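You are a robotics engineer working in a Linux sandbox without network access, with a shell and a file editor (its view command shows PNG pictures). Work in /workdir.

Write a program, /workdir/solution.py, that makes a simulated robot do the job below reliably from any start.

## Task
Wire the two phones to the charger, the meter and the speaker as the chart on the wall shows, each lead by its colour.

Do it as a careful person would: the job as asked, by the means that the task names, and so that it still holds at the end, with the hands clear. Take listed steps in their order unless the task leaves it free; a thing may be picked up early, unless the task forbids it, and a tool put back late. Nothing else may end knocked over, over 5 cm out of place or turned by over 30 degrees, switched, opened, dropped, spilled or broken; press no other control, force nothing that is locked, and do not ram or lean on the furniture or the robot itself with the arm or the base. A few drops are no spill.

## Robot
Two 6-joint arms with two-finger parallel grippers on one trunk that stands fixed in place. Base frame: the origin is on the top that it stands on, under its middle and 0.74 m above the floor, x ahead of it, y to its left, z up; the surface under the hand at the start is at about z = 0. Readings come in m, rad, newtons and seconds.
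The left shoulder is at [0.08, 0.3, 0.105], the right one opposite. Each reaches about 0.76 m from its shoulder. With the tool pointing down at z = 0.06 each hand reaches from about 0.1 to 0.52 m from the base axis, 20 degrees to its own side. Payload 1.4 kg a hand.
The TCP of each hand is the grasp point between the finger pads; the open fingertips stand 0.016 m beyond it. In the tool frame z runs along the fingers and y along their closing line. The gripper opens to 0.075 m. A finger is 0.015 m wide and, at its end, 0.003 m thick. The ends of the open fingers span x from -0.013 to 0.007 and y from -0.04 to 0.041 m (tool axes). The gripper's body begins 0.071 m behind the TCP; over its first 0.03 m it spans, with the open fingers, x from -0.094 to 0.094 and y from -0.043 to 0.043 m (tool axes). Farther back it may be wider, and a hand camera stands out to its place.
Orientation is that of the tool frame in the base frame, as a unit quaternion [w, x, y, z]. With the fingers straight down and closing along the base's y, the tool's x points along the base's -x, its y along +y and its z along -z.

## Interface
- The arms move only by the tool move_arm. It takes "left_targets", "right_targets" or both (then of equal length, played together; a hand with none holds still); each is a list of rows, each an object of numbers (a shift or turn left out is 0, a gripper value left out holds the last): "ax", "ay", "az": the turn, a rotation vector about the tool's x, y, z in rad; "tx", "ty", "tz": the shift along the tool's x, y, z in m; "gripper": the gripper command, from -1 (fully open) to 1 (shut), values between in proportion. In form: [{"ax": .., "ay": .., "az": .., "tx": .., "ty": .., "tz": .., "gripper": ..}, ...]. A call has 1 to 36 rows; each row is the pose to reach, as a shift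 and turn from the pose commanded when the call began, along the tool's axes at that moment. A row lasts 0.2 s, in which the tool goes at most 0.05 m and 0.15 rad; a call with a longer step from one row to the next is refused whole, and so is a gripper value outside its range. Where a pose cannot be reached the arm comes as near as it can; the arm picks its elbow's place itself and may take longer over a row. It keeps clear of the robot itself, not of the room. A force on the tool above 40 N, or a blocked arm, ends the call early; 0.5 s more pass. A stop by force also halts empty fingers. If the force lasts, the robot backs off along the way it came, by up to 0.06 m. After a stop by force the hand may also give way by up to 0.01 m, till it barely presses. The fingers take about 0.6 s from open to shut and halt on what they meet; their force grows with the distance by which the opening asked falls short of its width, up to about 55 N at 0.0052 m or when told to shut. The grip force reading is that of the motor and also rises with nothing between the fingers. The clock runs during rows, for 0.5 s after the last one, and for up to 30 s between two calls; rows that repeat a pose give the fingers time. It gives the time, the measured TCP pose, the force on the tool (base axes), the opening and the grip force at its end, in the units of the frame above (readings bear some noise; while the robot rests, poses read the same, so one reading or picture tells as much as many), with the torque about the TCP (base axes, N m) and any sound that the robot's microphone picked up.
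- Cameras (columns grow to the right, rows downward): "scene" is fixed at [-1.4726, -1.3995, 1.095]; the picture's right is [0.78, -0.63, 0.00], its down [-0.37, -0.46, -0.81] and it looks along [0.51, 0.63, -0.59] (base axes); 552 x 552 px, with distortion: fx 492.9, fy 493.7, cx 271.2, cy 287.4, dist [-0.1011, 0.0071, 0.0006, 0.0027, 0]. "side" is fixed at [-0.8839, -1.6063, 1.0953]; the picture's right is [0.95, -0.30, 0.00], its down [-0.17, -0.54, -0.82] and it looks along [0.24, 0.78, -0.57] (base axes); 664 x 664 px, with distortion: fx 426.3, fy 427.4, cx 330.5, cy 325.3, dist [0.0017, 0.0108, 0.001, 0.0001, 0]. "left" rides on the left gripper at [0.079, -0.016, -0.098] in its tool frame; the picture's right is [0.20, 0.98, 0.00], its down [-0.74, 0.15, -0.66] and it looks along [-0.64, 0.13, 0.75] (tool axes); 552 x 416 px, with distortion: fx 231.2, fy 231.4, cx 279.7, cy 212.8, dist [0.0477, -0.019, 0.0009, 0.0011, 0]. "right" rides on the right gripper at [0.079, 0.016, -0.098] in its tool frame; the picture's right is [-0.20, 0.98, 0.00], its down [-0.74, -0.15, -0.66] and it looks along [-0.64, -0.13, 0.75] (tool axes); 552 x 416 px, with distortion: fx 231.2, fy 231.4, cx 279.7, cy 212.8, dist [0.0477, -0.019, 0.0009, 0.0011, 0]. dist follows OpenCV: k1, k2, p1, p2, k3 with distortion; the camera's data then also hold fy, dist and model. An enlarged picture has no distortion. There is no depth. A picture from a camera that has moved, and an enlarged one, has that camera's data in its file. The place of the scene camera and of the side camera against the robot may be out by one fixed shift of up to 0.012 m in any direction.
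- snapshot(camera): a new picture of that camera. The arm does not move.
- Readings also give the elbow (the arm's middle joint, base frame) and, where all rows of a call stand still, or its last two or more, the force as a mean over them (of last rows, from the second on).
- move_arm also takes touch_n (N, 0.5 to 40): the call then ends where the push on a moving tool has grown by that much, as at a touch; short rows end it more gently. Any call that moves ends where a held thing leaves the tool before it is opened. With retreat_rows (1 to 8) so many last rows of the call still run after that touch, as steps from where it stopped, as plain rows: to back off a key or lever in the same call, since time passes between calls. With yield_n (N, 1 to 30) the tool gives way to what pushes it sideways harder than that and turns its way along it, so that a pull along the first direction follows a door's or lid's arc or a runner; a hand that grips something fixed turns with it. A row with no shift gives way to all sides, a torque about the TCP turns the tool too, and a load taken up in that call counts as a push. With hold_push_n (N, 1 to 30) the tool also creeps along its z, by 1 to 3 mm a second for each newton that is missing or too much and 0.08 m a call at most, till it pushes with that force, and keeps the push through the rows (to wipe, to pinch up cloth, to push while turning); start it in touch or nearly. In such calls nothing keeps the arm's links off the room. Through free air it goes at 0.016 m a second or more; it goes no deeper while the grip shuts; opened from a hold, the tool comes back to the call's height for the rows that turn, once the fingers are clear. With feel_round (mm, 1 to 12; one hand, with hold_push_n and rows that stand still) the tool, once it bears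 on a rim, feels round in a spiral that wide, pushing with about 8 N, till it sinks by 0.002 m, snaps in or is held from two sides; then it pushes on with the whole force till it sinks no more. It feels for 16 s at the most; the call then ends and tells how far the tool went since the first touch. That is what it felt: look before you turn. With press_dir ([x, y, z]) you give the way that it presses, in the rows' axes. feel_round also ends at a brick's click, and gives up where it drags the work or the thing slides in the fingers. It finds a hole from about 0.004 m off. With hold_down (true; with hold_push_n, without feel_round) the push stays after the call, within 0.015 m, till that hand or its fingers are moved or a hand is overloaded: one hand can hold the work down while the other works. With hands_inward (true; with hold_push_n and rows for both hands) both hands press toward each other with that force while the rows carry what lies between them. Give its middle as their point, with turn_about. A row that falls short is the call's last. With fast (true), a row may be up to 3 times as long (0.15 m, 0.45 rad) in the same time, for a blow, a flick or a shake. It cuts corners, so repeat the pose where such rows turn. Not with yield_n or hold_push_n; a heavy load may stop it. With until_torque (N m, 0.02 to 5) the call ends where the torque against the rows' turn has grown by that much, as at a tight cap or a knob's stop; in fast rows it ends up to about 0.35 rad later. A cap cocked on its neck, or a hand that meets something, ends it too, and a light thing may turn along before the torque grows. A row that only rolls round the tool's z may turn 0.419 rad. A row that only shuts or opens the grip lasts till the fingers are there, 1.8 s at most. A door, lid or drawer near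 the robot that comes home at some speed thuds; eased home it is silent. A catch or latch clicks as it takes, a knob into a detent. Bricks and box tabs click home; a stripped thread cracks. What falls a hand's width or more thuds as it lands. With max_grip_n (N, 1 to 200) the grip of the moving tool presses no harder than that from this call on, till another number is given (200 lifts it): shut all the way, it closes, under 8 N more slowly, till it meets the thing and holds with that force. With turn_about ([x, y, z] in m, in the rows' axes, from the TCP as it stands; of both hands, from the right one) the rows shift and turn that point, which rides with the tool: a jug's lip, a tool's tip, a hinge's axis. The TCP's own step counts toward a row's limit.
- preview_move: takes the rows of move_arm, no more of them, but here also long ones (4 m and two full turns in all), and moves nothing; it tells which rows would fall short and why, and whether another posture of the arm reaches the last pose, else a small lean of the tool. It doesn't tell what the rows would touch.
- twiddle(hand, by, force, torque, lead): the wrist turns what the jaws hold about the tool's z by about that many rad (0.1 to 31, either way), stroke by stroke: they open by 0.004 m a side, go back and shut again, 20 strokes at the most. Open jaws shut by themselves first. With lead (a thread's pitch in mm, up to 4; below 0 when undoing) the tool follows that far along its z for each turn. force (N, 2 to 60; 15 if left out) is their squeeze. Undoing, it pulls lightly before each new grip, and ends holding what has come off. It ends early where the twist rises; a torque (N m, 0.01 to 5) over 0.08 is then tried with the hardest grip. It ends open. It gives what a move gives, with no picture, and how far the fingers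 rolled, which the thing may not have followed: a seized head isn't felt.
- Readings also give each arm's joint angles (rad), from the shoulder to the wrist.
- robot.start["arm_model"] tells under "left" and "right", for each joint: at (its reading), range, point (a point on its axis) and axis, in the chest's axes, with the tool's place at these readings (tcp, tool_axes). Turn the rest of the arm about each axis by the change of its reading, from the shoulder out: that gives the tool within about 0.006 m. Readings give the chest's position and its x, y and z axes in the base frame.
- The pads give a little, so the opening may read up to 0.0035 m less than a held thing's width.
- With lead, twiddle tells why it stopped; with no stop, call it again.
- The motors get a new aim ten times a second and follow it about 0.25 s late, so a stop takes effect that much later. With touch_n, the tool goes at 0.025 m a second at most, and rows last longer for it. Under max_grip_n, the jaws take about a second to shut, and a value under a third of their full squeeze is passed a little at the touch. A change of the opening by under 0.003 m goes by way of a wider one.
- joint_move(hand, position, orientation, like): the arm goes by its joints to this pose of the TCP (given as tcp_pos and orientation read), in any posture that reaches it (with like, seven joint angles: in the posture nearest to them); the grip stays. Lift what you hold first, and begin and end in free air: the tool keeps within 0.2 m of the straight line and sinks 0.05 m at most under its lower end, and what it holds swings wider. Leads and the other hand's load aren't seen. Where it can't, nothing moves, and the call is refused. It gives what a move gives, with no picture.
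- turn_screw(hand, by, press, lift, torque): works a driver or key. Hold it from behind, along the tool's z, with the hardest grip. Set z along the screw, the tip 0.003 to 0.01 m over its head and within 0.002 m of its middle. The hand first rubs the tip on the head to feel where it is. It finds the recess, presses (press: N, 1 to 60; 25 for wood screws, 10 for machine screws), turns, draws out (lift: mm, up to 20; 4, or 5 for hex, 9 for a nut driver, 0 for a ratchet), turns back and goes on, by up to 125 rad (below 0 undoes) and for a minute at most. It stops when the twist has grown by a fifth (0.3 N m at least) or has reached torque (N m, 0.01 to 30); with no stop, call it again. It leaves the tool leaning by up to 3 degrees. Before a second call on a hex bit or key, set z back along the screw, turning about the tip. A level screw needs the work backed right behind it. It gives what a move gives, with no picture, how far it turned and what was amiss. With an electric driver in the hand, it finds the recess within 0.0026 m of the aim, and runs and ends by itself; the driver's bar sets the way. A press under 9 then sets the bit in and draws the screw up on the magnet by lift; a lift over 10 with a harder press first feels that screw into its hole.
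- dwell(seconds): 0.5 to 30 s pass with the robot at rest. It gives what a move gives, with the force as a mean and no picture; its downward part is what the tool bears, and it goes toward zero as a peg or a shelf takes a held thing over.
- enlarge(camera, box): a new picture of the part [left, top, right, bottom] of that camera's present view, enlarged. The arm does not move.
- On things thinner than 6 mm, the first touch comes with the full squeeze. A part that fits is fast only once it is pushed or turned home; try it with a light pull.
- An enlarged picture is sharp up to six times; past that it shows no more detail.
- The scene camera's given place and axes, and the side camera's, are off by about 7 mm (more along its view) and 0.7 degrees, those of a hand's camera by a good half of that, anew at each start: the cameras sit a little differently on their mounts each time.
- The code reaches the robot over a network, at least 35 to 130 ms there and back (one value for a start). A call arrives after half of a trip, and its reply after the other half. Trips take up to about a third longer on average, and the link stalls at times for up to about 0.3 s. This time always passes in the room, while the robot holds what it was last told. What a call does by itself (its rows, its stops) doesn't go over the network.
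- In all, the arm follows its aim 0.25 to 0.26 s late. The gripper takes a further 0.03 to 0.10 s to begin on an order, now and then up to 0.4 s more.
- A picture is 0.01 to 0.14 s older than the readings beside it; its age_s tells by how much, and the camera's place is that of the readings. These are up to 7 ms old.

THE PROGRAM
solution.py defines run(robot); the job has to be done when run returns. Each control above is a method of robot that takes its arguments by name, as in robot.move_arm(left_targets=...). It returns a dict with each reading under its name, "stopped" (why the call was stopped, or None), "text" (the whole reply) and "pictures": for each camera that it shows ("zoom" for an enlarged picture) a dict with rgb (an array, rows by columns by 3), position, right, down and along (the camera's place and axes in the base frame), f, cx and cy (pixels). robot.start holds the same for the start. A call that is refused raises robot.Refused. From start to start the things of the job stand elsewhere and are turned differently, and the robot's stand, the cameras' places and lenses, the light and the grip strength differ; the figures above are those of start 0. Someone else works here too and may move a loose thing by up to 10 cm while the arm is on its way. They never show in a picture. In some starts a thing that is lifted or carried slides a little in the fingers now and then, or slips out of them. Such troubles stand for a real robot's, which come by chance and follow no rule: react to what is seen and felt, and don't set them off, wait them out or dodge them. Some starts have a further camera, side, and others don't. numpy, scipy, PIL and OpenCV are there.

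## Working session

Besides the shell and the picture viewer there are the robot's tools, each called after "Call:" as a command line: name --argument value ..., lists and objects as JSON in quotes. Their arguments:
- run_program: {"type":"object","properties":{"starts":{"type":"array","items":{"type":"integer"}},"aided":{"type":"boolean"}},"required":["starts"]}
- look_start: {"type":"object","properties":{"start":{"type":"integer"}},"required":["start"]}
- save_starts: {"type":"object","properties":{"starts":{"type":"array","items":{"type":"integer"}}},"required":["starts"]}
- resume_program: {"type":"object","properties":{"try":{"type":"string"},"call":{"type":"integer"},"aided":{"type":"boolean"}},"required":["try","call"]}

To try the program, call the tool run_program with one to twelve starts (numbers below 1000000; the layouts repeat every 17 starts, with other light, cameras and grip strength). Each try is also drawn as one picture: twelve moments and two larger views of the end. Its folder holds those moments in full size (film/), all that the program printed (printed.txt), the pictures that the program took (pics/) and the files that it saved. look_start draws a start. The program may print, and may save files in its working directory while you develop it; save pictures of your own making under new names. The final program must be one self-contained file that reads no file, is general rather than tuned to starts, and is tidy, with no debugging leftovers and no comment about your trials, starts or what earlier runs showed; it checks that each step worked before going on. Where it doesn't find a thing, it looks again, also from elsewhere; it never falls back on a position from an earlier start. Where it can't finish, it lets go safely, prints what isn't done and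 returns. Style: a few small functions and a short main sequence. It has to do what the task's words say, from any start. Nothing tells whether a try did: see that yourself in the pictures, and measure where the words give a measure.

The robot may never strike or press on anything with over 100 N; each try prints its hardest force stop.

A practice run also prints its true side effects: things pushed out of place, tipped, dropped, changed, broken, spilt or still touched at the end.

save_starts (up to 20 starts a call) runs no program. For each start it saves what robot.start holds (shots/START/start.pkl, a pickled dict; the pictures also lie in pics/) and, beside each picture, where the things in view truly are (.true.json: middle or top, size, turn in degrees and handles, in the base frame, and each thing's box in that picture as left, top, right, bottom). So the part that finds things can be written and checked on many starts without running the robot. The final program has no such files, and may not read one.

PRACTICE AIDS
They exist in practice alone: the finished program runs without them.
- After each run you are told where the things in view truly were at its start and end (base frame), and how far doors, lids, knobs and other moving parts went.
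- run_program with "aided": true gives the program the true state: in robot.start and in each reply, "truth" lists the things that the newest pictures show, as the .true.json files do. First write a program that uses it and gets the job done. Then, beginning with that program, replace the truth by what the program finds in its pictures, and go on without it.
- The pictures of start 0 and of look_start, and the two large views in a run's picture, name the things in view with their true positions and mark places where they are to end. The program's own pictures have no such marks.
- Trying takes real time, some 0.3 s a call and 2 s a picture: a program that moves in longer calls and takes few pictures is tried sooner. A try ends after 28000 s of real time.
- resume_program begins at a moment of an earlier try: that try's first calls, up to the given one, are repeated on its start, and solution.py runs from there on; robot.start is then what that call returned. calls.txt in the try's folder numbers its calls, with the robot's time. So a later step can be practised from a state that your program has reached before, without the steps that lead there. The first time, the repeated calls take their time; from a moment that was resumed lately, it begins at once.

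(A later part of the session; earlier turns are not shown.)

Call:
run_program --starts '[17,18,20,21,24,25,27,29,31,32,33,26]'

```text
start 17: the program ran to its end; ended at 60 s after 44 calls; force stops 0; side effects: none; picture: runs/016_start17/film.png
truly, at the start (base frame, m): black lead middle [0.278, 0.228, 0.002]; black plug middle [0.386, 0.232, 0.005], turned -102.0 degrees; black plug middle [0.374, 0.179, 0.005], turned -102.0 degrees; orange lead middle [0.263, 0.038, 0.002]; orange plug middle [0.35, 0.099, 0.005], turned -70.0 degrees; orange plug middle [0.367, 0.047, 0.004], turned -70.0 degrees; red lead middle [0.308, -0.079, 0.003]; red plug middle [0.396, -0.019, 0.006], turned -72.0 degrees; red plug middle [0.413, -0.07, 0.006], turned -72.0 degrees; purple lead middle [0.187, -0.07, 0.002]; purple plug middle [0.288, -0.037, 0.005], turned -86.0 degrees; purple plug middle [0.29, -0.091, 0.004], turned -86.0 degrees; blue lead middle [0.271, -0.258, 0.002]; blue plug middle [0.375, -0.25, 0.004], turned -101.0 degrees; blue plug middle [0.367, -0.303, 0.005], turned -101.0 degrees; pink phone middle [0.531, -0.263, 0.038], turned -90.0 degrees
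truly, at the end (base frame, m): black lead middle [0.278, 0.228, 0.002]; black plug middle [0.386, 0.232, 0.005], turned -102.0 degrees; black plug middle [0.374, 0.179, 0.005], turned -102.0 degrees; orange lead middle [0.263, 0.038, 0.002]; orange plug middle [0.35, 0.099, 0.005], turned -70.0 degrees; orange plug middle [0.367, 0.047, 0.004], turned -70.0 degrees; red lead middle [0.308, -0.079, 0.003]; red plug middle [0.396, -0.019, 0.006], turned -72.0 degrees; red plug middle [0.413, -0.07, 0.006], turned -72.0 degrees; purple lead middle [0.187, -0.07, 0.002]; purple plug middle [0.288, -0.037, 0.005], turned -86.0 degrees; purple plug middle [0.29, -0.091, 0.004], turned -86.0 degrees; blue lead middle [0.271, -0.258, 0.002]; blue plug middle [0.375, -0.25, 0.004], turned -101.0 degrees; blue plug middle [0.367, -0.303, 0.005], turned -101.0 degrees; yellow swivel cap middle [0.26, -0.38, 0.007], turned -90.0 degrees
[4]   shelf 0 0.9 483 [27.9 88.7 -3.8 | 1.5 3.3 0.2]
[6]   shelf 0 0.96 452 [-4.1 0.0 -1.8 | -0.0 0.3 -0.1]
[8]   shelf 0 0.87 240 [-3.2 4.7 1.4 | -0.5 0.1 -0.0]
[10]   shelf 0 0.9 403 [0.7 0.0 1.4 | -0.1 0.5 -0.2]
[12]   shelf 0 0.9 376 [1.3 1.2 -0.1 | -0.1 -0.2 0.2]
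[14]   shelf 0 0.94 368 [-1.4 -0.6 1.1 | 0.1 0.1 -0.1]
[14] right eye [ 77.96  15.25 -89.21] shelf [450.24   2.36   0.39] 6
[19]   shelf 0 0.91 414 [16.1 -2.2 -13.2 | 0.0 -2.7 -0.2]
[21]   shelf 0 0.94 407 [0.9 1.1 4.0 | -0.0 0.1 0.0]
[23]   shelf 0 0.92 238 [-1.0 0.9 -1.6 | 0.1 -0.0 -0.2]
[25]   shelf 0 0.91 427 [1.1 2.5 -1.0 | -0.1 -0.2 0.4]
[27]   shelf 0 0.97 288 [0.2 -0.5 -0.6 | -0.1 0.1 -0.4]
[29]   shelf 0 0.91 336 [-0.7 1.3 1.1 | -0.0 0.1 0.0]
[29] left eye [ 75.57 -17.83 -89.86] shelf [471.92   2.92   4.33] 6
[31] chart ('red', 'black', 'black', 'blue', 'red', 'blue', 'orange', 'orange', 'purple', 'purple') 26
[33]   shelf 0 0.92 258 [-1.0 -1.4 -1.3 | 0.1 -0.3 -0.6]
[35]   shelf 0 0.88 117 [-2.8 0.3 -0.5 | -0.0 0.5 -0.7]
[37]   shelf 0 0.94 314 [2.5 1.3 4.9 | -0.7 -0.5 -0.2]
[39]   shelf 0 0.91 423 [4.2 -0.7 3.2 | -0.2 -0.4 0.1]
[42]   shelf 0 0.91 287 [0.0 1.4 -0.4 | -0.5 -0.3 0.6]
[44]   shelf 0 0.92 64 [-2.5 -0.4 0.3 | -0.0 -0.3 -0.1]

start 18: the program ran to its end; ended at 66 s after 44 calls; force stops 0; side effects: none; picture: runs/016_start18/film.png
truly, at the start (base frame, m): black lead middle [0.18, 0.291, 0.002]; black plug middle [0.288, 0.297, 0.005], turned -101.0 degrees; orange lead middle [0.27, 0.152, 0.004]; orange plug middle [0.357, 0.213, 0.005], turned -70.0 degrees; orange plug middle [0.374, 0.162, 0.004], turned -70.0 degrees; red lead middle [0.252, 0.093, 0.002]; red plug middle [0.358, 0.1, 0.006], turned -101.0 degrees; purple lead middle [0.254, -0.025, 0.002]; purple plug middle [0.359, -0.037, 0.005], turned -111.0 degrees; purple plug middle [0.339, -0.087, 0.004], turned -111.0 degrees; blue lead middle [0.254, -0.23, 0.002]; blue plug middle [0.342, -0.172, 0.004], turned -72.0 degrees; blue plug middle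 [0.36, -0.223, 0.005], turned -72.0 degrees; test speaker middle [0.499, 0.275, 0.066], turned -90.0 degrees; guide disc middle [0.46, -0.335, 0.009], turned -90.0 degrees; lock knob middle [0.365, -0.38, 0.009], turned -90.0 degrees
truly, at the end (base frame, m): black lead middle [0.18, 0.291, 0.002]; black plug middle [0.288, 0.297, 0.005], turned -101.0 degrees; orange lead middle [0.27, 0.152, 0.004]; orange plug middle [0.357, 0.213, 0.005], turned -70.0 degrees; orange plug middle [0.374, 0.162, 0.004], turned -70.0 degrees; red lead middle [0.252, 0.093, 0.002]; red plug middle [0.358, 0.1, 0.006], turned -101.0 degrees; red plug middle [0.348, 0.047, 0.006], turned -101.0 degrees; purple lead middle [0.254, -0.025, 0.002]; purple plug middle [0.359, -0.037, 0.005], turned -111.0 degrees; purple plug middle [0.339, -0.087, 0.004], turned -111.0 degrees; blue lead middle [0.254, -0.23, 0.002]; blue plug middle [0.342, -0.172, 0.004], turned -72.0 degrees; blue plug middle [0.36, -0.223, 0.005], turned -72.0 degrees; yellow swivel cap middle [0.26, -0.28, 0.007], turned -90.0 degrees; red swivel cap middle [0.308, -0.28, 0.007], turned -90.0 degrees
[4]   shelf 0 0.92 448 [25.7 6.2 -20.1 | -0.9 -2.4 -1.3]
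[6]   shelf 0 0.88 371 [-1.9 -0.7 2.1 | -0.2 -0.0 -0.1]
[8]   shelf 0 0.84 191 [-1.6 -0.7 -1.3 | -0.4 0.3 -0.1]
[10]   shelf 0 0.96 467 [0.8 -2.8 -0.7 | 0.5 0.1 -0.4]
[12]   shelf 0 0.94 282 [0.3 0.4 0.5 | -0.2 -0.1 0.2]
[14]   shelf 0 0.88 266 [-0.8 -0.9 0.9 | 0.1 -0.0 -0.0]
[14] right eye [ 77.22  13.35 -91.36] shelf [474.55  99.5    0.6 ] 6
[19]   shelf 0 0.37 538 [-20.2 11.5 0.3 | 1.3 4.9 1.2]
[19]   shelf 1 0.9 538 [-1.6 4.1 8.2 | -1.6 0.2 3.1]
[21]   shelf 0 0.91 511 [-4.5 0.9 -1.1 | -0.2 0.1 0.0]
[23]   shelf 0 0.97 322 [-3.3 -3.0 1.0 | 0.6 0.6 0.0]
[25]   shelf 0 0.89 412 [1.2 3.0 2.1 | -0.4 0.5 0.2]
[27]   shelf 0 0.89 386 [0.5 -0.8 0.3 | -0.5 -0.3 -0.6]
[29]   shelf 0 0.93 392 [-2.1 2.2 1.4 | -0.2 0.0 0.0]
[29] left eye [ 84.88 -20.51 -97.95] shelf [461.11 101.57   3.75] 6
[31] chart ('red', 'black', 'black', 'blue', 'red', 'blue', 'orange', 'orange', 'purple', 'purple') 27
[33]   shelf 0 0.85 203 [-3.8 -2.4 -1.8 | 1.0 -0.2 -0.5]
[35]   shelf 0 0.91 70 [-2.8 1.3 1.4 | 0.2 -0.1 -0.4]
[37]   shelf 0 0.95 324 [2.8 3.7 5.2 | -0.5 -0.6 -0.3]
[39]   shelf 0 0.9 427 [1.9 0.4 1.9 | -0.2 -0.4 0.1]
[42]   shelf 0 0.89 278 [-0.5 0.2 0.9 | -0.1 -0.1 0.4]
[44]   shelf 0 0.88 289 [1.2 0.1 3.4 | 0.2 -0.3 0.5]

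start 20: the program ran to its end; ended at 66 s after 44 calls; force stops 0; side effects: none; picture: runs/016_start20/film.png
truly, at the start (base frame, m): black lead middle [0.277, 0.187, 0.002]; black plug middle [0.368, 0.224, 0.005], turned -67.0 degrees; black plug middle [0.389, 0.174, 0.005], turned -67.0 degrees; orange lead middle [0.217, 0.134, 0.002]; orange plug middle [0.322, 0.138, 0.005], turned -103.0 degrees; orange plug middle [0.309, 0.085, 0.004], turned -103.0 degrees; red lead middle [0.293, 0.033, 0.002]; red plug middle [0.393, 0.067, 0.006], turned -86.0 degrees; red plug middle [0.397, 0.014, 0.006], turned -86.0 degrees; purple lead middle [0.289, -0.091, 0.002]; purple plug middle [0.392, -0.07, 0.005], turned -93.0 degrees; purple plug middle [0.388, -0.124, 0.004], turned -93.0 degrees; blue lead middle [0.216, -0.229, 0.002]; blue plug middle [0.297, -0.163, 0.004], turned -66.0 degrees; blue plug middle [0.32, -0.212, 0.005], turned -66.0 degrees; test speaker middle [0.499, 0.225, 0.066], turned -90.0 degrees
truly, at the end (base frame, m): black lead middle [0.277, 0.187, 0.002]; black plug middle [0.368, 0.224, 0.005], turned -67.0 degrees; black plug middle [0.389, 0.174, 0.005], turned -67.0 degrees; orange lead middle [0.217, 0.134, 0.002]; orange plug middle [0.322, 0.138, 0.005], turned -103.0 degrees; orange plug middle [0.309, 0.085, 0.004], turned -103.0 degrees; red lead middle [0.293, 0.033, 0.002]; red plug middle [0.393, 0.067, 0.006], turned -86.0 degrees; red plug middle [0.397, 0.014, 0.006], turned -86.0 degrees; purple lead middle [0.289, -0.091, 0.002]; purple plug middle [0.392, -0.07, 0.005], turned -93.0 degrees; purple plug middle [0.388, -0.124, 0.004], turned -93.0 degrees; blue lead middle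 [0.216, -0.229, 0.002]; blue plug middle [0.297, -0.163, 0.004], turned -66.0 degrees; blue plug middle [0.32, -0.212, 0.005], turned -66.0 degrees; yellow swivel cap middle [0.26, -0.33, 0.007], turned -90.0 degrees
[4]   shelf 0 0.89 429 [23.2 46.0 -11.2 | 1.6 -0.6 5.3]
[6]   shelf 0 0.95 439 [2.0 2.0 -1.9 | 0.6 0.1 -0.0]
[8]   shelf 0 0.93 237 [-2.0 5.8 1.2 | -0.6 0.3 0.0]
[10]   shelf 0 0.93 486 [3.0 -1.2 -0.1 | -0.1 0.9 0.1]
[12]   shelf 0 0.9 327 [0.7 0.1 0.8 | 0.1 -0.3 0.1]
[14]   shelf 0 0.95 340 [-0.9 -0.7 0.2 | -0.1 0.1 -0.0]
[14] right eye [ 78.91  15.3  -89.4 ] shelf [458.75  51.03   0.62] 6
[19]   shelf 0 0.24 454 [-4.5 -1.6 -1.2 | -1.2 1.8 0.8]
[19]   shelf 1 0.92 456 [10.8 16.0 4.8 | -1.5 3.0 9.9]
[21]   shelf 0 0.3 440 [5.5 -1.8 -6.1 | -0.4 -1.0 -0.7]
[21]   shelf 1 0.94 442 [-7.4 2.0 -1.2 | 0.3 -0.1 0.3]
[23]   shelf 0 0.99 225 [-0.6 -2.5 0.1 | 0.2 0.1 0.1]
[25]   shelf 0 0.93 434 [-3.3 1.0 4.1 | -0.5 -0.7 0.7]
[27]   shelf 0 0.94 335 [-0.3 -1.0 -1.1 | -0.3 0.2 -0.5]
[29]   shelf 0 0.9 366 [-2.2 2.3 2.0 | -0.0 0.2 0.1]
[29] left eye [ 73.53 -14.06 -93.53] shelf [448.37  50.72   2.85] 6
[31] chart ('red', 'black', 'black', 'blue', 'red', 'blue', 'orange', 'orange', 'purple', 'purple') 22
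[33]   shelf 0 0.96 133 [-1.8 -2.5 -3.4 | 1.5 -0.1 -0.7]
[35]   shelf 0 0.83 12 [-0.6 -0.2 -0.7 | 0.3 -0.2 -0.1]
[37]   shelf 0 0.97 89 [-0.3 2.1 1.7 | -0.5 0.1 -0.3]
[39]   shelf 0 0.96 355 [2.4 0.5 2.8 | -0.1 -0.4 0.1]
[42]   shelf 0 0.86 287 [-0.7 0.3 0.5 | -0.2 0.0 0.4]
[44]   shelf 0 0.88 171 [-2.0 -0.8 0.8 | 0.1 0.1 0.4]

start 21: the program ran to its end; ended at 64 s after 44 calls; force stops 0; side effects: none; picture: runs/016_start21/film.png
truly, at the start (base frame, m): black lead middle [0.182, 0.202, 0.002]; black plug middle [0.282, 0.245, 0.005], turned -81.0 degrees; black plug middle [0.29, 0.192, 0.005], turned -81.0 degrees; orange lead middle [0.283, 0.109, 0.002]; orange plug middle [0.374, 0.164, 0.005], turned -74.0 degrees; orange plug middle [0.387, 0.111, 0.004], turned -74.0 degrees; red lead middle [0.237, 0.015, 0.002]; red plug middle [0.34, 0.041, 0.006], turned -90.0 degrees; red plug middle [0.34, -0.013, 0.006], turned -90.0 degrees; purple lead middle [0.276, -0.109, 0.003]; purple plug middle [0.375, -0.069, 0.005], turned -84.0 degrees; purple plug middle [0.38, -0.123, 0.004], turned -84.0 degrees; blue lead middle [0.197, -0.127, 0.002]; blue plug middle [0.3, -0.107, 0.004], turned -94.0 degrees; blue plug middle [0.297, -0.161, 0.005], turned -94.0 degrees; test speaker middle [0.499, 0.225, 0.066], turned -90.0 degrees
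truly, at the end (base frame, m): black lead middle [0.182, 0.202, 0.002]; black plug middle [0.282, 0.245, 0.005], turned -81.0 degrees; black plug middle [0.29, 0.192, 0.005], turned -81.0 degrees; orange lead middle [0.283, 0.109, 0.002]; orange plug middle [0.374, 0.164, 0.005], turned -74.0 degrees; orange plug middle [0.387, 0.111, 0.004], turned -74.0 degrees; red lead middle [0.237, 0.015, 0.002]; red plug middle [0.34, 0.041, 0.006], turned -90.0 degrees; red plug middle [0.34, -0.013, 0.006], turned -90.0 degrees; purple lead middle [0.276, -0.109, 0.003]; purple plug middle [0.375, -0.069, 0.005], turned -84.0 degrees; purple plug middle [0.38, -0.123, 0.004], turned -84.0 degrees; blue lead middle [0.197, -0.127, 0.002]; blue plug middle [0.3, -0.107, 0.004], turned -94.0 degrees; blue plug middle [0.297, -0.161, 0.005], turned -94.0 degrees; yellow swivel cap middle [0.26, -0.33, 0.007], turned -90.0 degrees
[4]   shelf 0 0.88 460 [27.3 69.5 -32.8 | -4.0 -6.0 4.0]
[6]   shelf 0 0.93 426 [0.7 -2.4 5.5 | 0.0 -0.2 0.0]
[8]   shelf 0 0.94 235 [-2.2 -1.5 -0.3 | -0.4 -0.0 0.3]
[10]   shelf 0 0.93 479 [3.0 -4.5 -2.7 | 0.3 0.1 0.0]
[12]   shelf 0 0.82 313 [-0.1 0.9 0.5 | -0.1 -0.3 0.2]
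[14]   shelf 0 0.91 334 [-1.0 -1.5 0.5 | 0.1 0.0 -0.1]
[14] right eye [ 80.6    8.06 -94.5 ] shelf [496.31  52.27   0.92] 6
[19]   shelf 0 0.24 509 [0.1 -25.4 -11.6 | -4.5 0.5 -1.8]
[19]   shelf 1 0.92 461 [-23.0 7.8 21.5 | -3.1 -1.2 2.9]
[21]   shelf 0 0.93 476 [-2.8 -1.3 -5.1 | -0.1 0.1 0.2]
[23]   shelf 0 0.96 255 [-2.5 -4.4 0.6 | 0.5 0.3 -0.1]
[25]   shelf 0 0.94 432 [2.2 4.3 1.5 | -0.1 0.5 0.3]
[27]   shelf 0 0.88 327 [0.9 -0.3 -0.2 | -0.1 -0.4 -0.3]
[29]   shelf 0 0.91 394 [-1.6 1.5 1.2 | -0.0 0.1 0.1]
[29] left eye [  78.43  -18.82 -102.46] shelf [459.9   52.86   3.04] 6
[31] chart ('red', 'black', 'black', 'blue', 'red', 'blue', 'orange', 'orange', 'purple', 'purple') 25
[33]   shelf 0 0.92 218 [-1.6 -2.3 -1.0 | 0.8 0.0 -0.4]
[35]   shelf 0 0.89 27 [-3.7 0.6 0.3 | 0.1 -0.1 -0.3]
[37]   shelf 0 0.85 190 [-0.2 3.4 3.1 | -0.6 -0.1 -0.2]
[39]   shelf 0 0.9 358 [1.5 1.0 2.2 | -0.2 -0.2 0.0]
[42]   shelf 0 0.85 288 [-2.0 2.0 1.4 | -0.2 -0.5 0.3]
[44]   shelf 0 0.86 272 [0.4 0.5 4.2 | -0.0 -0.4 0.3]

start 24: the program ran to its end; ended at 58 s after 43 calls; force stops 0; side effects: none; picture: runs/016_start24/film.png
truly, at the start (base frame, m): black lead middle [0.193, 0.275, 0.003]; black plug middle [0.301, 0.287, 0.005], turned -99.0 degrees; black plug middle [0.293, 0.233, 0.006], turned -98.0 degrees; orange lead middle [0.299, 0.226, 0.002]; orange plug middle [0.404, 0.235, 0.005], turned -100.0 degrees; orange plug middle [0.394, 0.182, 0.004], turned -100.0 degrees; red lead middle [0.283, 0.055, 0.003]; red plug middle [0.365, 0.121, 0.006], turned -68.0 degrees; red plug middle [0.39, 0.072, 0.006], turned -67.0 degrees; purple lead middle [0.26, 0.03, 0.003]; purple plug middle [0.362, 0.013, 0.005], turned -112.0 degrees; purple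 plug middle [0.342, -0.037, 0.004], turned -111.0 degrees; blue lead middle [0.285, -0.111, 0.002]; blue plug middle [0.387, -0.089, 0.004], turned -93.0 degrees; blue plug middle [0.385, -0.143, 0.005], turned -93.0 degrees; test speaker middle [0.499, 0.325, 0.066], turned -90.0 degrees
truly, at the end (base frame, m): black lead middle [0.193, 0.275, 0.003]; black plug middle [0.301, 0.287, 0.005], turned -99.0 degrees; black plug middle [0.293, 0.233, 0.006], turned -98.0 degrees; orange lead middle [0.299, 0.226, 0.002]; orange plug middle [0.404, 0.235, 0.005], turned -100.0 degrees; orange plug middle [0.394, 0.182, 0.004], turned -100.0 degrees; red lead middle [0.283, 0.055, 0.003]; red plug middle [0.365, 0.121, 0.006], turned -68.0 degrees; red plug middle [0.39, 0.072, 0.006], turned -67.0 degrees; purple lead middle [0.26, 0.03, 0.003]; purple plug middle [0.362, 0.013, 0.005], turned -112.0 degrees; purple plug middle [0.342, -0.037, 0.004], turned -111.0 degrees; blue lead middle [0.285, -0.111, 0.002]; blue plug middle [0.387, -0.089, 0.004], turned -93.0 degrees; blue plug middle [0.385, -0.143, 0.005], turned -93.0 degrees; orange swivel cap middle [0.26, -0.326, 0.007], turned -90.0 degrees
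[4]   shelf 0 0.93 357 [23.5 -49.9 -16.4 | 0.7 -1.2 -3.5]
[6]   shelf 0 0.94 332 [-2.4 -0.5 1.3 | -0.1 -0.2 -0.2]
[8]   shelf 0 0.86 150 [-1.0 0.0 -0.6 | 0.0 0.1 0.0]
[10]   shelf 0 0.9 470 [0.5 -1.0 0.1 | 0.5 -0.4 -0.5]
[12]   shelf 0 0.91 233 [-0.4 2.1 -1.2 | 0.3 0.2 0.2]
[14]   shelf 0 0.92 275 [-0.5 -0.8 1.0 | 0.0 0.1 -0.0]
[14] right eye [  82.22   20.36 -103.77] shelf [466.15 148.31   0.33] 6
[19]   shelf 0 0.3 571 [-4.4 -10.7 4.4 | -2.2 0.2 -0.0]
[19]   shelf 1 0.9 557 [5.3 4.8 6.3 | -1.4 1.0 0.5]
[21]   shelf 0 0.95 477 [-3.5 1.8 -0.4 | -0.1 0.2 -0.2]
[23]   shelf 0 0.95 321 [-2.5 -4.7 0.8 | 0.7 0.3 -0.1]
[25]   shelf 0 0.9 393 [1.6 2.7 1.7 | 0.0 0.4 0.3]
[27]   shelf 0 0.9 358 [1.0 -0.2 -0.4 | -0.3 -0.2 -0.4]
[29]   shelf 0 0.93 384 [-0.7 0.0 0.5 | 0.1 0.2 0.2]
[29] left eye [ 74.23 -16.6  -94.53] shelf [456.65 150.22   4.02] 6
[31] chart ('red', 'black', 'black', 'blue', 'red', 'blue', 'orange', 'orange', 'purple', 'purple') 25
[33]   shelf 0 0.77 247 [-2.3 -4.9 -1.6 | 1.2 -0.5 -1.1]
[35]   shelf 0 0.95 19 [-3.9 2.0 0.2 | 0.2 -0.3 -0.4]
[37]   shelf 0 0.91 225 [0.4 -0.2 -1.0 | -0.6 0.8 -0.3]
[39]   shelf 0 0.91 375 [2.4 0.2 1.5 | -0.1 -0.4 0.0]
[41]   shelf 0 0.87 429 [3.4 -0.4 5.6 | -0.7 -0.3 0.2]
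[43]   shelf 0 0.9 232 [-1.6 0.7 2.2 | -0.6 0.5 -0.1]

start 25: the program ran to its end; ended at 64 s after 44 calls; force stops 0; side effects: none; picture: runs/016_start25/film.png
truly, at the start (base frame, m): black lead middle [0.283, 0.241, 0.002]; black plug middle [0.388, 0.266, 0.005], turned -91.0 degrees; black plug middle [0.387, 0.212, 0.005], turned -91.0 degrees; orange lead middle [0.271, 0.151, 0.002]; orange plug middle [0.376, 0.166, 0.005], turned -97.0 degrees; orange plug middle [0.369, 0.112, 0.004], turned -97.0 degrees; red lead middle [0.291, -0.025, 0.003]; purple lead middle [0.286, -0.079, 0.003]; purple plug middle [0.389, -0.099, 0.005], turned -108.0 degrees; purple plug middle [0.369, -0.138, 0.004], turned -112.0 degrees; blue lead middle [0.325, -0.278, 0.002]; blue plug middle [0.421, -0.237, 0.004], turned -82.0 degrees; blue plug middle [0.43, -0.291, 0.005], turned -82.0 degrees; test speaker middle [0.499, 0.225, 0.066], turned -90.0 degrees; red swivel cap middle [0.308, -0.33, 0.007], turned -90.0 degrees; guide disc middle [0.46, -0.385, 0.009], turned -90.0 degrees
truly, at the end (base frame, m): black lead middle [0.283, 0.241, 0.002]; black plug middle [0.388, 0.266, 0.005], turned -91.0 degrees; black plug middle [0.387, 0.212, 0.005], turned -91.0 degrees; orange lead middle [0.271, 0.151, 0.002]; orange plug middle [0.376, 0.166, 0.005], turned -97.0 degrees; orange plug middle [0.369, 0.112, 0.004], turned -97.0 degrees; red lead middle [0.291, -0.025, 0.003]; red plug middle [0.386, 0.023, 0.006], turned -78.0 degrees; red plug middle [0.397, -0.029, 0.006], turned -79.0 degrees; purple lead middle [0.286, -0.079, 0.003]; purple plug middle [0.389, -0.099, 0.005], turned -108.0 degrees; purple plug middle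 [0.369, -0.138, 0.004], turned -112.0 degrees; blue lead middle [0.325, -0.278, 0.002]; blue plug middle [0.421, -0.237, 0.004], turned -82.0 degrees; blue plug middle [0.43, -0.291, 0.005], turned -82.0 degrees; yellow swivel cap middle [0.26, -0.33, 0.007], turned -90.0 degrees
[4]   shelf 0 0.89 472 [24.6 68.6 -30.9 | -2.1 -6.9 -0.2]
[6]   shelf 0 0.93 458 [-2.3 -4.2 5.6 | -0.2 -0.0 0.0]
[8]   shelf 0 0.95 242 [-1.2 -1.9 -1.4 | -0.4 -0.0 0.1]
[10]   shelf 0 0.95 490 [2.1 -2.9 -2.2 | 0.4 0.0 -0.4]
[12]   shelf 0 0.94 344 [1.4 1.5 1.5 | -0.2 -0.1 0.3]
[14]   shelf 0 0.95 385 [-1.1 -1.7 0.9 | 0.2 0.3 -0.1]
[14] right eye [ 83.11  20.   -95.58] shelf [494.12  44.18   1.04] 6
[19]   shelf 0 0.46 463 [-10.5 -8.2 -10.2 | -1.5 2.0 -0.1]
[19]   shelf 1 0.92 417 [-19.9 3.8 23.4 | -2.8 1.6 -0.5]
[21]   shelf 0 0.94 463 [-2.2 -2.3 -6.1 | -0.1 0.1 0.2]
[23]   shelf 0 0.97 246 [-1.9 -7.5 2.0 | 0.6 0.2 0.0]
[25]   shelf 0 0.94 439 [1.4 3.1 2.6 | 0.1 0.4 0.1]
[27]   shelf 0 0.98 324 [0.5 -0.6 -1.1 | -0.3 -0.1 -0.3]
[29]   shelf 0 0.94 378 [-2.0 1.4 1.3 | -0.0 0.2 -0.0]
[29] left eye [ 74.92 -12.19 -88.71] shelf [452.89  51.63   2.98] 6
[31] chart ('red', 'black', 'black', 'blue', 'red', 'blue', 'orange', 'orange', 'purple', 'purple') 24
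[33]   shelf 0 0.92 282 [-0.7 -3.2 -1.7 | 0.5 -0.4 -0.6]
[35]   shelf 0 0.86 43 [-2.4 0.2 0.7 | 0.2 -0.4 -0.2]
[37]   shelf 0 0.95 328 [1.4 3.2 3.7 | -0.7 -0.2 -0.1]
[39]   shelf 0 0.94 409 [1.2 0.7 2.8 | -0.3 -0.1 0.0]
[42]   shelf 0 0.93 298 [-2.7 1.0 1.8 | -0.4 -0.5 0.2]
[44]   shelf 0 0.89 329 [0.7 0.5 4.2 | -0.1 -0.3 0.5]

start 27: the program ran to its end; ended at 67 s after 44 calls; force stops 0; side effects: none; picture: runs/016_start27/film.png
truly, at the start (base frame, m): black lead middle [0.259, 0.362, 0.002]; black plug middle [0.361, 0.4, 0.005], turned -84.0 degrees; black plug middle [0.367, 0.347, 0.005], turned -84.0 degrees; orange lead middle [0.255, 0.258, 0.002]; orange plug middle [0.36, 0.266, 0.005], turned -101.0 degrees; orange plug middle [0.349, 0.213, 0.004], turned -101.0 degrees; red lead middle [0.199, 0.143, 0.002]; red plug middle [0.305, 0.15, 0.006], turned -101.0 degrees; red plug middle [0.295, 0.097, 0.006], turned -101.0 degrees; purple lead middle [0.265, -0.02, 0.002]; purple plug middle [0.357, 0.032, 0.005], turned -75.0 degrees; blue lead middle [0.188, -0.046, 0.003]; blue plug middle [0.288, -0.079, 0.005], turned -124.0 degrees; blue plug middle [0.259, -0.125, 0.005], turned -123.0 degrees; test speaker middle [0.449, 0.325, 0.066], turned -90.0 degrees; guide disc middle [0.41, -0.285, 0.009], turned -90.0 degrees
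truly, at the end (base frame, m): black lead middle [0.259, 0.362, 0.002]; black plug middle [0.361, 0.4, 0.005], turned -84.0 degrees; black plug middle [0.367, 0.347, 0.005], turned -84.0 degrees; orange lead middle [0.255, 0.258, 0.002]; orange plug middle [0.36, 0.266, 0.005], turned -101.0 degrees; orange plug middle [0.349, 0.213, 0.004], turned -101.0 degrees; red lead middle [0.199, 0.143, 0.002]; red plug middle [0.305, 0.15, 0.006], turned -101.0 degrees; red plug middle [0.295, 0.097, 0.006], turned -101.0 degrees; purple lead middle [0.265, -0.02, 0.002]; purple plug middle [0.357, 0.032, 0.005], turned -75.0 degrees; blue lead middle [0.188, -0.046, 0.003]; blue plug middle [0.288, -0.079, 0.005], turned -124.0 degrees; blue plug middle [0.259, -0.125, 0.005], turned -123.0 degrees; yellow swivel cap middle [0.21, -0.23, 0.007], turned -90.0 degrees; red swivel cap middle [0.258, -0.23, 0.007], turned -90.0 degrees
[4]   shelf 0 0.86 302 [-14.1 -52.1 15.0 | -0.1 0.5 0.0]
[6]   shelf 0 0.93 321 [-2.5 -0.7 1.2 | 0.3 0.2 0.0]
[8]   shelf 0 0.89 142 [-1.5 3.7 0.4 | -0.3 0.2 -0.1]
[10]   shelf 0 0.9 458 [2.1 -0.5 0.5 | 0.2 -0.2 -0.6]
[12]   shelf 0 0.91 216 [1.2 0.3 0.4 | 0.2 0.0 0.3]
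[14]   shelf 0 0.91 259 [-0.5 0.1 0.3 | -0.2 0.0 -0.1]
[14] right eye [ 81.1  13.8 -96.5] shelf [413.19 151.31   0.66] 6
[19]   shelf 0 0.9 545 [5.4 6.0 0.9 | -0.3 0.5 -1.2]
[21]   shelf 0 0.95 483 [0.4 0.1 -0.2 | -0.2 -0.0 0.3]
[23]   shelf 0 0.96 316 [-1.3 -2.2 0.4 | 0.4 0.3 0.0]
[25]   shelf 0 0.9 401 [1.6 1.9 1.7 | -0.2 0.0 0.2]
[27]   shelf 0 0.9 359 [-0.2 0.0 0.1 | -0.3 0.1 -0.4]
[29]   shelf 0 0.94 397 [-0.2 -0.2 0.5 | 0.0 0.2 0.1]
[29] left eye [ 75.97 -16.08 -92.01] shelf [409.32 148.36   3.97] 6
[31] chart ('red', 'black', 'black', 'blue', 'red', 'blue', 'orange', 'orange', 'purple', 'purple') 25
[33]   shelf 0 0.93 167 [-3.0 -2.3 -2.0 | 1.1 -0.1 -0.4]
[35]   shelf 0 0.96 79 [1.3 -1.0 -0.3 | -0.5 -0.1 -0.0]
[37]   shelf 0 0.86 174 [-0.9 1.0 1.8 | -0.1 0.1 -0.3]
[39]   shelf 0 0.93 384 [1.8 0.0 1.6 | -0.0 -0.2 0.1]
[42]   shelf 0 0.89 281 [-0.3 0.5 1.1 | 0.2 -0.2 0.5]
[44]   shelf 0 0.77 133 [-3.2 -0.5 0.4 | 0.0 0.1 0.3]

start 29: the program ran to its end; ended at 62 s after 42 calls; force stops 0; side effects: none; picture: runs/016_start29/film.png
truly, at the start (base frame, m): black lead middle [0.227, 0.231, 0.002]; black plug middle [0.316, 0.272, 0.005], turned -66.0 degrees; black plug middle [0.341, 0.226, 0.005], turned -62.0 degrees; orange lead middle [0.186, 0.21, 0.006]; orange plug middle [0.269, 0.245, 0.007], turned 123.0 degrees; orange plug middle [0.256, 0.138, 0.011], turned 37.0 degrees; red lead middle [0.24, 0.166, 0.004]; red plug middle [0.339, 0.163, 0.006], turned -108.0 degrees; red plug middle [0.338, 0.117, 0.006], turned -109.0 degrees; purple lead middle [0.157, 0.004, 0.003]; purple plug middle [0.254, 0.057, 0.005], turned -74.0 degrees; purple plug middle [0.257, 0.004, 0.004], turned -75.0 degrees; blue lead middle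 [0.106, -0.069, 0.003]; blue plug middle [0.205, -0.069, 0.004], turned -104.0 degrees; blue plug middle [0.203, -0.118, 0.005], turned -104.0 degrees; test speaker middle [0.449, 0.275, 0.066], turned -90.0 degrees
truly, at the end (base frame, m): black lead middle [0.227, 0.231, 0.002]; black plug middle [0.316, 0.272, 0.005], turned -66.0 degrees; black plug middle [0.341, 0.226, 0.005], turned -62.0 degrees; orange lead middle [0.186, 0.21, 0.006]; orange plug middle [0.269, 0.245, 0.007], turned 123.0 degrees; orange plug middle [0.256, 0.138, 0.011], turned 37.0 degrees; red lead middle [0.24, 0.166, 0.004]; red plug middle [0.339, 0.163, 0.006], turned -108.0 degrees; red plug middle [0.338, 0.117, 0.006], turned -109.0 degrees; purple lead middle [0.157, 0.004, 0.003]; purple plug middle [0.254, 0.057, 0.005], turned -74.0 degrees; purple plug middle [0.257, 0.004, 0.004], turned -75.0 degrees; blue lead middle [0.106, -0.069, 0.003]; blue plug middle [0.205, -0.069, 0.004], turned -104.0 degrees; blue plug middle [0.203, -0.118, 0.005], turned -104.0 degrees; yellow swivel cap middle [0.21, -0.28, 0.007], turned -90.0 degrees
[4]   shelf 0 0.95 362 [-14.3 7.5 6.1 | -3.1 -1.4 2.5]
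[6]   shelf 0 0.9 356 [-1.7 -0.7 2.4 | 0.2 0.0 0.0]
[8]   shelf 0 0.9 198 [-0.2 1.4 -0.6 | -0.5 0.0 -0.2]
[10]   shelf 0 0.95 468 [1.6 -1.0 -0.2 | 0.3 -0.2 -0.4]
[12]   shelf 0 0.97 275 [0.0 1.9 0.0 | 0.4 0.1 0.2]
[14]   shelf 0 0.9 264 [-0.4 -0.7 0.6 | -0.1 -0.1 -0.0]
[14] right eye [ 78.02  16.18 -97.1 ] shelf [426.35 101.61   0.93] 6
[19]   shelf 0 0.93 508 [-5.4 3.5 6.2 | -0.3 -0.6 3.0]
[21]   shelf 0 0.93 504 [-2.8 0.6 0.7 | -0.1 0.1 -0.1]
[23]   shelf 0 0.94 321 [-0.2 -2.1 -0.5 | 0.5 0.1 0.2]
[25]   shelf 0 0.89 392 [0.3 2.2 0.8 | -0.4 -0.0 0.5]
[27]   shelf 0 0.87 360 [1.3 -1.4 -0.3 | -0.3 -0.1 -0.5]
[29]   shelf 0 0.92 382 [-0.4 0.3 0.7 | 0.0 0.1 0.2]
[29] left eye [ 76.55 -14.09 -91.86] shelf [414.41 102.42   3.92] 6
[31] chart ('red', 'black', 'black', 'blue', 'red', 'blue', 'orange', 'orange', 'purple', 'purple') 25
[33]   shelf 0 0.91 156 [-2.8 -2.4 -2.8 | 1.2 -0.3 -0.5]
[35]   shelf 0 0.95 180 [-0.5 1.4 1.8 | -0.4 0.2 -0.4]
[37]   shelf 0 0.93 386 [2.5 0.2 2.3 | -0.2 -0.4 -0.1]
[40]   shelf 0 0.93 279 [-0.6 0.6 1.3 | -0.2 -0.4 0.3]
[42]   shelf 0 0.96 78 [-3.0 -0.1 0.6 | -0.1 0.0 0.1]

start 31: the program ran to its end; ended at 63 s after 44 calls; force stops 0; side effects: none; picture: runs/016_start31/film.png
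truly, at the start (base frame, m): black lead middle [0.283, 0.219, 0.002]; black plug middle [0.371, 0.282, 0.005], turned -69.0 degrees; black plug middle [0.391, 0.232, 0.005], turned -69.0 degrees; orange lead middle [0.273, 0.18, 0.002]; orange plug middle [0.372, 0.143, 0.005], turned -125.0 degrees; orange plug middle [0.339, 0.099, 0.004], turned -126.0 degrees; red lead middle [0.296, 0.094, 0.002]; red plug middle [0.402, 0.084, 0.006], turned -111.0 degrees; purple lead middle [0.29, -0.1, 0.002]; purple plug middle [0.392, -0.072, 0.005], turned -89.0 degrees; purple plug middle [0.391, -0.126, 0.004], turned -89.0 degrees; blue lead middle [0.222, -0.168, 0.002]; blue plug middle [0.326, -0.162, 0.004], turned -102.0 degrees; blue plug middle [0.316, -0.215, 0.005], turned -102.0 degrees; test speaker middle [0.499, 0.225, 0.066], turned -90.0 degrees; red swivel cap middle [0.308, -0.33, 0.007], turned -90.0 degrees
truly, at the end (base frame, m): black lead middle [0.283, 0.219, 0.002]; black plug middle [0.371, 0.282, 0.005], turned -69.0 degrees; black plug middle [0.391, 0.232, 0.005], turned -69.0 degrees; orange lead middle [0.273, 0.18, 0.002]; orange plug middle [0.372, 0.143, 0.005], turned -125.0 degrees; orange plug middle [0.339, 0.099, 0.004], turned -126.0 degrees; red lead middle [0.296, 0.094, 0.002]; red plug middle [0.402, 0.084, 0.006], turned -111.0 degrees; red plug middle [0.383, 0.033, 0.006], turned -110.0 degrees; purple lead middle [0.29, -0.1, 0.002]; purple plug middle [0.392, -0.072, 0.005], turned -89.0 degrees; purple plug middle [0.391, -0.126, 0.004], turned -89.0 degrees; blue lead middle [0.222, -0.168, 0.002]; blue plug middle [0.326, -0.162, 0.004], turned -102.0 degrees; blue plug middle [0.316, -0.215, 0.005], turned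 -102.0 degrees; yellow swivel cap middle [0.26, -0.33, 0.007], turned -90.0 degrees
[4]   shelf 0 0.9 461 [26.6 52.1 -14.9 | 0.3 -1.5 -1.2]
[6]   shelf 0 0.94 426 [-2.7 -1.5 0.4 | -0.0 0.1 -0.0]
[8]   shelf 0 0.95 237 [-2.8 1.2 -0.1 | -0.4 0.2 0.1]
[10]   shelf 0 0.91 481 [0.6 -2.1 0.1 | 0.1 -0.2 -0.5]
[12]   shelf 0 0.88 332 [0.5 0.9 -0.2 | 0.2 -0.1 0.4]
[14]   shelf 0 0.95 334 [-2.1 -2.5 1.2 | -0.0 0.2 0.1]
[14] right eye [ 75.97  14.51 -93.37] shelf [469.76  48.84   0.52] 6
[19]   shelf 0 0.29 457 [18.9 6.9 8.5 | 1.2 -5.6 3.0]
[19]   shelf 1 0.93 434 [2.2 9.6 10.5 | -1.3 2.6 1.9]
[21]   shelf 0 0.94 454 [-3.4 0.9 -2.1 | -0.0 -0.0 0.0]
[23]   shelf 0 0.96 254 [-1.6 -5.7 1.1 | 0.7 0.1 0.1]
[25]   shelf 0 0.92 439 [1.0 1.9 1.7 | -0.3 0.3 0.2]
[27]   shelf 0 0.97 349 [1.2 -0.2 -0.7 | -0.2 -0.2 -0.3]
[29]   shelf 0 0.92 381 [-1.2 1.3 1.2 | -0.1 0.2 0.2]
[29] left eye [ 75.95 -16.89 -88.59] shelf [450.68  49.19   3.22] 6
[31] chart ('red', 'black', 'black', 'blue', 'red', 'blue', 'orange', 'orange', 'purple', 'purple') 24
[33]   shelf 0 0.9 262 [0.2 -2.5 -2.5 | 0.6 0.0 -0.7]
[35]   shelf 0 0.93 45 [-5.5 0.1 1.5 | 0.3 -0.1 -0.3]
[37]   shelf 0 0.96 199 [0.1 1.7 1.7 | -0.8 0.1 -0.4]
[39]   shelf 0 0.92 404 [2.9 -0.1 2.5 | -0.2 -0.3 -0.0]
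[42]   shelf 0 0.84 283 [-1.7 0.9 0.4 | -0.5 -0.5 0.5]
[44]   shelf 0 0.7 128 [2.2 -5.9 -0.3 | -0.6 -0.3 -0.4]

start 32: the program ran to its end; ended at 66 s after 46 calls; force stops 0; side effects: none; picture: runs/016_start32/film.png
truly, at the start (base frame, m): black lead middle [0.277, 0.17, 0.003]; black plug middle [0.368, 0.229, 0.005], turned -71.0 degrees; black plug middle [0.386, 0.179, 0.005], turned -71.0 degrees; orange lead middle [0.286, 0.105, 0.003]; orange plug middle [0.391, 0.092, 0.005], turned -110.0 degrees; orange plug middle [0.37, 0.043, 0.004], turned -111.0 degrees; red lead middle [0.258, -0.039, 0.002]; red plug middle [0.364, -0.03, 0.006], turned -100.0 degrees; red plug middle [0.354, -0.083, 0.006], turned -100.0 degrees; purple lead middle [0.286, -0.182, 0.004]; purple plug middle [0.376, -0.132, 0.005], turned -78.0 degrees; purple plug middle [0.392, -0.182, 0.004], turned -80.0 degrees; blue lead middle [0.3, -0.233, 0.002]; blue plug middle [0.401, -0.261, 0.004], turned -120.0 degrees; blue plug middle [0.374, -0.308, 0.005], turned -121.0 degrees; pink phone middle [0.531, -0.263, 0.038], turned -90.0 degrees
truly, at the end (base frame, m): black lead middle [0.277, 0.17, 0.003]; black plug middle [0.368, 0.229, 0.005], turned -71.0 degrees; black plug middle [0.386, 0.179, 0.005], turned -71.0 degrees; orange lead middle [0.286, 0.105, 0.003]; orange plug middle [0.391, 0.092, 0.005], turned -110.0 degrees; orange plug middle [0.37, 0.043, 0.004], turned -111.0 degrees; red lead middle [0.258, -0.039, 0.002]; red plug middle [0.364, -0.03, 0.006], turned -100.0 degrees; red plug middle [0.354, -0.083, 0.006], turned -100.0 degrees; purple lead middle [0.286, -0.182, 0.004]; purple plug middle [0.376, -0.132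, 0.005], turned -78.0 degrees; purple plug middle [0.392, -0.182, 0.004], turned -80.0 degrees; blue lead middle [0.3, -0.233, 0.002]; blue plug middle [0.401, -0.261, 0.004], turned -120.0 degrees; blue plug middle [0.374, -0.308, 0.005], turned -121.0 degrees; yellow swivel cap middle [0.26, -0.38, 0.007], turned -90.0 degrees
[4]   shelf 0 0.91 504 [27.6 95.6 -10.4 | 0.4 2.1 -1.3]
[6]   shelf 0 0.93 454 [-3.7 -0.5 -0.5 | -0.1 0.3 -0.1]
[8]   shelf 0 0.9 243 [-2.6 1.9 0.9 | -0.2 0.1 0.2]
[10]   shelf 0 0.93 423 [-0.2 -2.3 1.5 | 0.1 -0.1 -0.4]
[12]   shelf 0 0.92 377 [-0.0 0.1 0.1 | 0.2 0.0 0.3]
[14]   shelf 0 0.93 362 [-2.2 -1.7 1.2 | 0.2 0.2 0.1]
[14] right eye [ 78.19  14.47 -96.75] shelf [458.73   0.87   0.32] 6
[19]   shelf 0 0.91 416 [7.9 3.4 -3.3 | -1.4 -1.6 2.1]
[21]   shelf 0 0.9 420 [-2.6 1.1 1.1 | -0.0 0.3 -0.0]
[23]   shelf 0 0.95 237 [-0.5 -1.8 -0.9 | 0.2 0.2 0.1]
[25]   shelf 0 0.92 438 [0.1 1.6 0.1 | -0.0 0.2 0.3]
[27]   shelf 0 0.94 300 [1.1 -0.9 -0.2 | 0.0 -0.2 -0.1]
[29]   shelf 0 0.93 355 [-0.8 1.2 0.8 | -0.0 0.2 0.1]
[29] left eye [ 79.91 -18.11 -93.91] shelf [462.16   4.2    3.13] 6
[31] chart ('black',) 0
[33] chart ('red', 'black', 'black', 'blue', 'red', 'blue', 'orange', 'orange', 'purple', 'purple') 7
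[35]   shelf 0 0.92 275 [0.5 -1.0 -0.3 | 0.1 -0.2 -0.3]
[37]   shelf 0 0.9 115 [-2.2 -0.1 0.8 | -0.0 0.1 -0.4]
[39]   shelf 0 0.95 330 [2.2 1.5 4.3 | -0.5 -0.6 0.0]
[41]   shelf 0 0.89 414 [1.6 0.3 2.3 | -0.1 -0.5 0.1]
[44]   shelf 0 0.94 281 [-1.0 1.9 -0.5 | -0.6 -0.7 0.5]
[46]   shelf 0 0.92 12 [-1.1 0.3 -1.1 | -0.3 -0.3 0.1]

start 33: the program ran to its end; ended at 63 s after 44 calls; force stops 0; side effects: none; picture: runs/016_start33/film.png
truly, at the start (base frame, m): black lead middle [0.305, 0.296, 0.002]; black plug middle [0.407, 0.261, 0.005], turned -124.0 degrees; black plug middle [0.377, 0.216, 0.005], turned -124.0 degrees; orange lead middle [0.267, 0.128, 0.002]; orange plug middle [0.373, 0.131, 0.005], turned -103.0 degrees; orange plug middle [0.36, 0.079, 0.004], turned -103.0 degrees; red lead middle [0.255, -0.077, 0.003]; purple lead middle [0.317, -0.104, 0.003]; purple plug middle [0.412, -0.06, 0.005], turned -81.0 degrees; purple plug middle [0.421, -0.113, 0.004], turned -81.0 degrees; blue lead middle [0.275, -0.286, 0.002]; blue plug middle [0.366, -0.243, 0.004], turned -72.0 degrees; blue plug middle [0.384, -0.294, 0.005], turned -72.0 degrees; test speaker middle [0.499, 0.225, 0.066], turned -90.0 degrees; red swivel cap middle [0.308, -0.33, 0.007], turned -90.0 degrees; guide disc middle [0.46, -0.385, 0.009], turned -90.0 degrees
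truly, at the end (base frame, m): black lead middle [0.305, 0.296, 0.002]; black plug middle [0.407, 0.261, 0.005], turned -124.0 degrees; black plug middle [0.377, 0.216, 0.005], turned -124.0 degrees; orange lead middle [0.267, 0.128, 0.002]; orange plug middle [0.373, 0.131, 0.005], turned -103.0 degrees; orange plug middle [0.36, 0.079, 0.004], turned -103.0 degrees; red lead middle [0.255, -0.077, 0.003]; red plug middle [0.319, 0.008, 0.006], turned -52.0 degrees; red plug middle [0.352, -0.035, 0.006], turned -51.0 degrees; purple lead middle [0.317, -0.104, 0.003]; purple plug middle [0.412, -0.06, 0.005], turned -81.0 degrees; purple plug middle [0.421, -0.113, 0.004], turned -81.0 degrees; blue lead middle [0.275, -0.286, 0.002]; blue plug middle [0.366, -0.243, 0.004], turned -72.0 degrees; blue plug middle [0.384, -0.294, 0.005], turned -72.0 degrees; yellow swivel cap middle [0.26, -0.33, 0.007], turned -90.0 degrees
[4]   shelf 0 0.87 465 [25.6 52.5 -16.3 | -0.0 -2.1 -1.0]
[6]   shelf 0 0.92 426 [-2.4 -0.5 0.6 | -0.3 0.1 -0.1]
[8]   shelf 0 0.94 236 [-1.6 1.2 -0.7 | -0.5 0.3 -0.1]
[10]   shelf 0 0.9 487 [-0.5 -2.7 -0.0 | 0.2 0.0 -0.2]
[12]   shelf 0 0.83 332 [-0.1 0.2 0.3 | -0.3 0.0 0.4]
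[14]   shelf 0 0.93 333 [-2.0 -2.2 0.9 | 0.1 0.1 0.0]
[14] right eye [ 75.88  14.67 -87.61] shelf [469.38  48.59   0.79] 6
[19]   shelf 0 0.26 460 [-15.0 -5.0 1.6 | -0.5 3.9 1.7]
[19]   shelf 1 0.91 431 [-0.4 11.0 10.2 | -3.4 1.2 3.2]
[21]   shelf 0 0.94 455 [-2.8 -0.8 -3.5 | -0.0 -0.0 0.2]
[23]   shelf 0 0.95 235 [-1.8 -5.3 0.9 | 0.5 0.0 -0.0]
[25]   shelf 0 0.87 437 [0.4 2.7 2.1 | -0.2 0.2 0.2]
[27]   shelf 0 0.95 328 [0.4 0.1 -0.5 | -0.1 -0.1 -0.4]
[29]   shelf 0 0.92 380 [-1.9 1.6 1.0 | -0.1 0.0 0.1]
[29] left eye [ 74.9  -12.54 -96.77] shelf [450.05  52.4    2.8 ] 6
[31] chart ('red', 'black', 'black', 'blue', 'red', 'blue', 'orange', 'orange', 'purple', 'purple') 24
[33]   shelf 0 0.91 205 [-0.8 -1.9 -1.9 | 0.7 -0.2 -0.4]
[35]   shelf 0 0.78 9 [-1.0 -0.2 -0.7 | 0.1 -0.3 -0.0]
[37]   shelf 0 0.97 87 [-1.7 2.0 3.1 | -0.6 0.1 -0.5]
[39]   shelf 0 0.94 317 [2.6 -0.4 2.9 | -0.3 -0.3 0.1]
[42]   shelf 0 0.87 284 [0.3 1.3 0.1 | -0.4 -0.3 0.6]
[44]   shelf 0 0.89 154 [-2.3 -0.2 1.1 | -0.2 -0.1 0.6]

start 26: the program ran to its end; ended at 67 s after 44 calls; force stops 0; side effects: none; picture: runs/016_start26/film.png
truly, at the start (base frame, m): black lead middle [0.253, 0.245, 0.002]; black plug middle [0.32, 0.33, 0.005], turned -53.0 degrees; black plug middle [0.353, 0.286, 0.005], turned -53.0 degrees; orange lead middle [0.309, 0.143, 0.002]; orange plug middle [0.399, 0.197, 0.005], turned -72.0 degrees; orange plug middle [0.415, 0.146, 0.004], turned -73.0 degrees; red lead middle [0.296, 0.061, 0.002]; red plug middle [0.395, 0.101, 0.006], turned -83.0 degrees; red plug middle [0.402, 0.047, 0.006], turned -83.0 degrees; purple lead middle [0.264, -0.02, 0.002]; purple plug middle [0.37, -0.023, 0.005], turned -107.0 degrees; purple plug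 middle [0.353, -0.075, 0.004], turned -107.0 degrees; blue lead middle [0.235, -0.184, 0.002]; blue plug middle [0.338, -0.168, 0.004], turned -96.0 degrees; blue plug middle [0.333, -0.222, 0.005], turned -96.0 degrees; test speaker middle [0.499, 0.275, 0.066], turned -90.0 degrees
truly, at the end (base frame, m): black lead middle [0.253, 0.245, 0.002]; black plug middle [0.32, 0.33, 0.005], turned -53.0 degrees; black plug middle [0.353, 0.286, 0.005], turned -53.0 degrees; orange lead middle [0.309, 0.143, 0.002]; orange plug middle [0.399, 0.197, 0.005], turned -72.0 degrees; orange plug middle [0.415, 0.146, 0.004], turned -73.0 degrees; red lead middle [0.296, 0.061, 0.002]; red plug middle [0.395, 0.101, 0.006], turned -83.0 degrees; red plug middle [0.402, 0.047, 0.006], turned -83.0 degrees; purple lead middle [0.264, -0.02, 0.002]; purple plug middle [0.37, -0.023, 0.005], turned -107.0 degrees; purple plug middle [0.353, -0.075, 0.004], turned -107.0 degrees; blue lead middle [0.235, -0.184, 0.002]; blue plug middle [0.338, -0.168, 0.004], turned -96.0 degrees; blue plug middle [0.333, -0.222, 0.005], turned -96.0 degrees; yellow swivel cap middle [0.26, -0.28, 0.007], turned -90.0 degrees
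[4]   shelf 0 0.76 429 [25.4 14.5 -26.2 | -1.6 -4.8 4.2]
[6]   shelf 0 0.88 377 [4.9 -0.5 4.7 | 0.3 -0.8 -0.2]
[8]   shelf 0 0.86 197 [-3.1 0.7 0.0 | -0.7 -0.1 0.0]
[10]   shelf 0 0.89 467 [4.0 -4.5 -1.2 | 0.1 0.1 -0.2]
[12]   shelf 0 0.84 275 [0.3 0.6 0.4 | 0.1 -0.4 0.4]
[14]   shelf 0 0.86 269 [-0.4 -1.1 0.7 | -0.0 -0.2 -0.1]
[14] right eye [ 79.99  15.44 -99.2 ] shelf [486.04 101.4    0.81] 6
[19]   shelf 0 0.4 538 [8.2 -6.0 9.6 | -1.9 -3.4 -1.0]
[19]   shelf 1 0.91 539 [-11.8 3.0 11.5 | -0.3 -0.3 1.1]
[21]   shelf 0 0.94 507 [-2.2 -1.0 -1.8 | 0.1 0.1 0.1]
[23]   shelf 0 0.95 316 [-1.5 -2.5 -0.2 | 0.6 0.1 0.1]
[25]   shelf 0 0.88 401 [1.7 2.2 0.2 | -0.2 0.1 0.5]
[27]   shelf 0 0.87 372 [0.3 -2.4 -1.1 | -0.4 0.0 -0.5]
[29]   shelf 0 0.94 374 [-1.1 2.1 1.8 | -0.1 0.0 -0.1]
[29] left eye [ 75.94 -17.5  -93.13] shelf [467.71 100.92   4.15] 6
[31] chart ('red', 'black', 'black', 'blue', 'red', 'blue', 'orange', 'orange', 'purple', 'purple') 26
[33]   shelf 0 0.53 255 [-2.8 2.3 -7.5 | 0.7 0.4 1.1]
[33]   shelf 1 0.92 254 [-2.2 -2.1 -2.6 | 0.8 -0.4 -0.7]
[35]   shelf 0 0.89 46 [-3.6 2.0 0.7 | 0.3 -0.0 -0.4]
[37]   shelf 0 0.9 267 [2.3 2.0 3.1 | -0.6 -0.1 -0.1]
[39]   shelf 0 0.84 402 [1.4 0.9 1.3 | -0.2 -0.3 0.1]
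[42]   shelf 0 0.74 284 [-1.8 0.0 1.3 | -0.2 -0.3 0.4]
[44]   shelf 0 0.8 240 [1.0 -0.2 3.8 | 0.1 -0.5 0.5]
```

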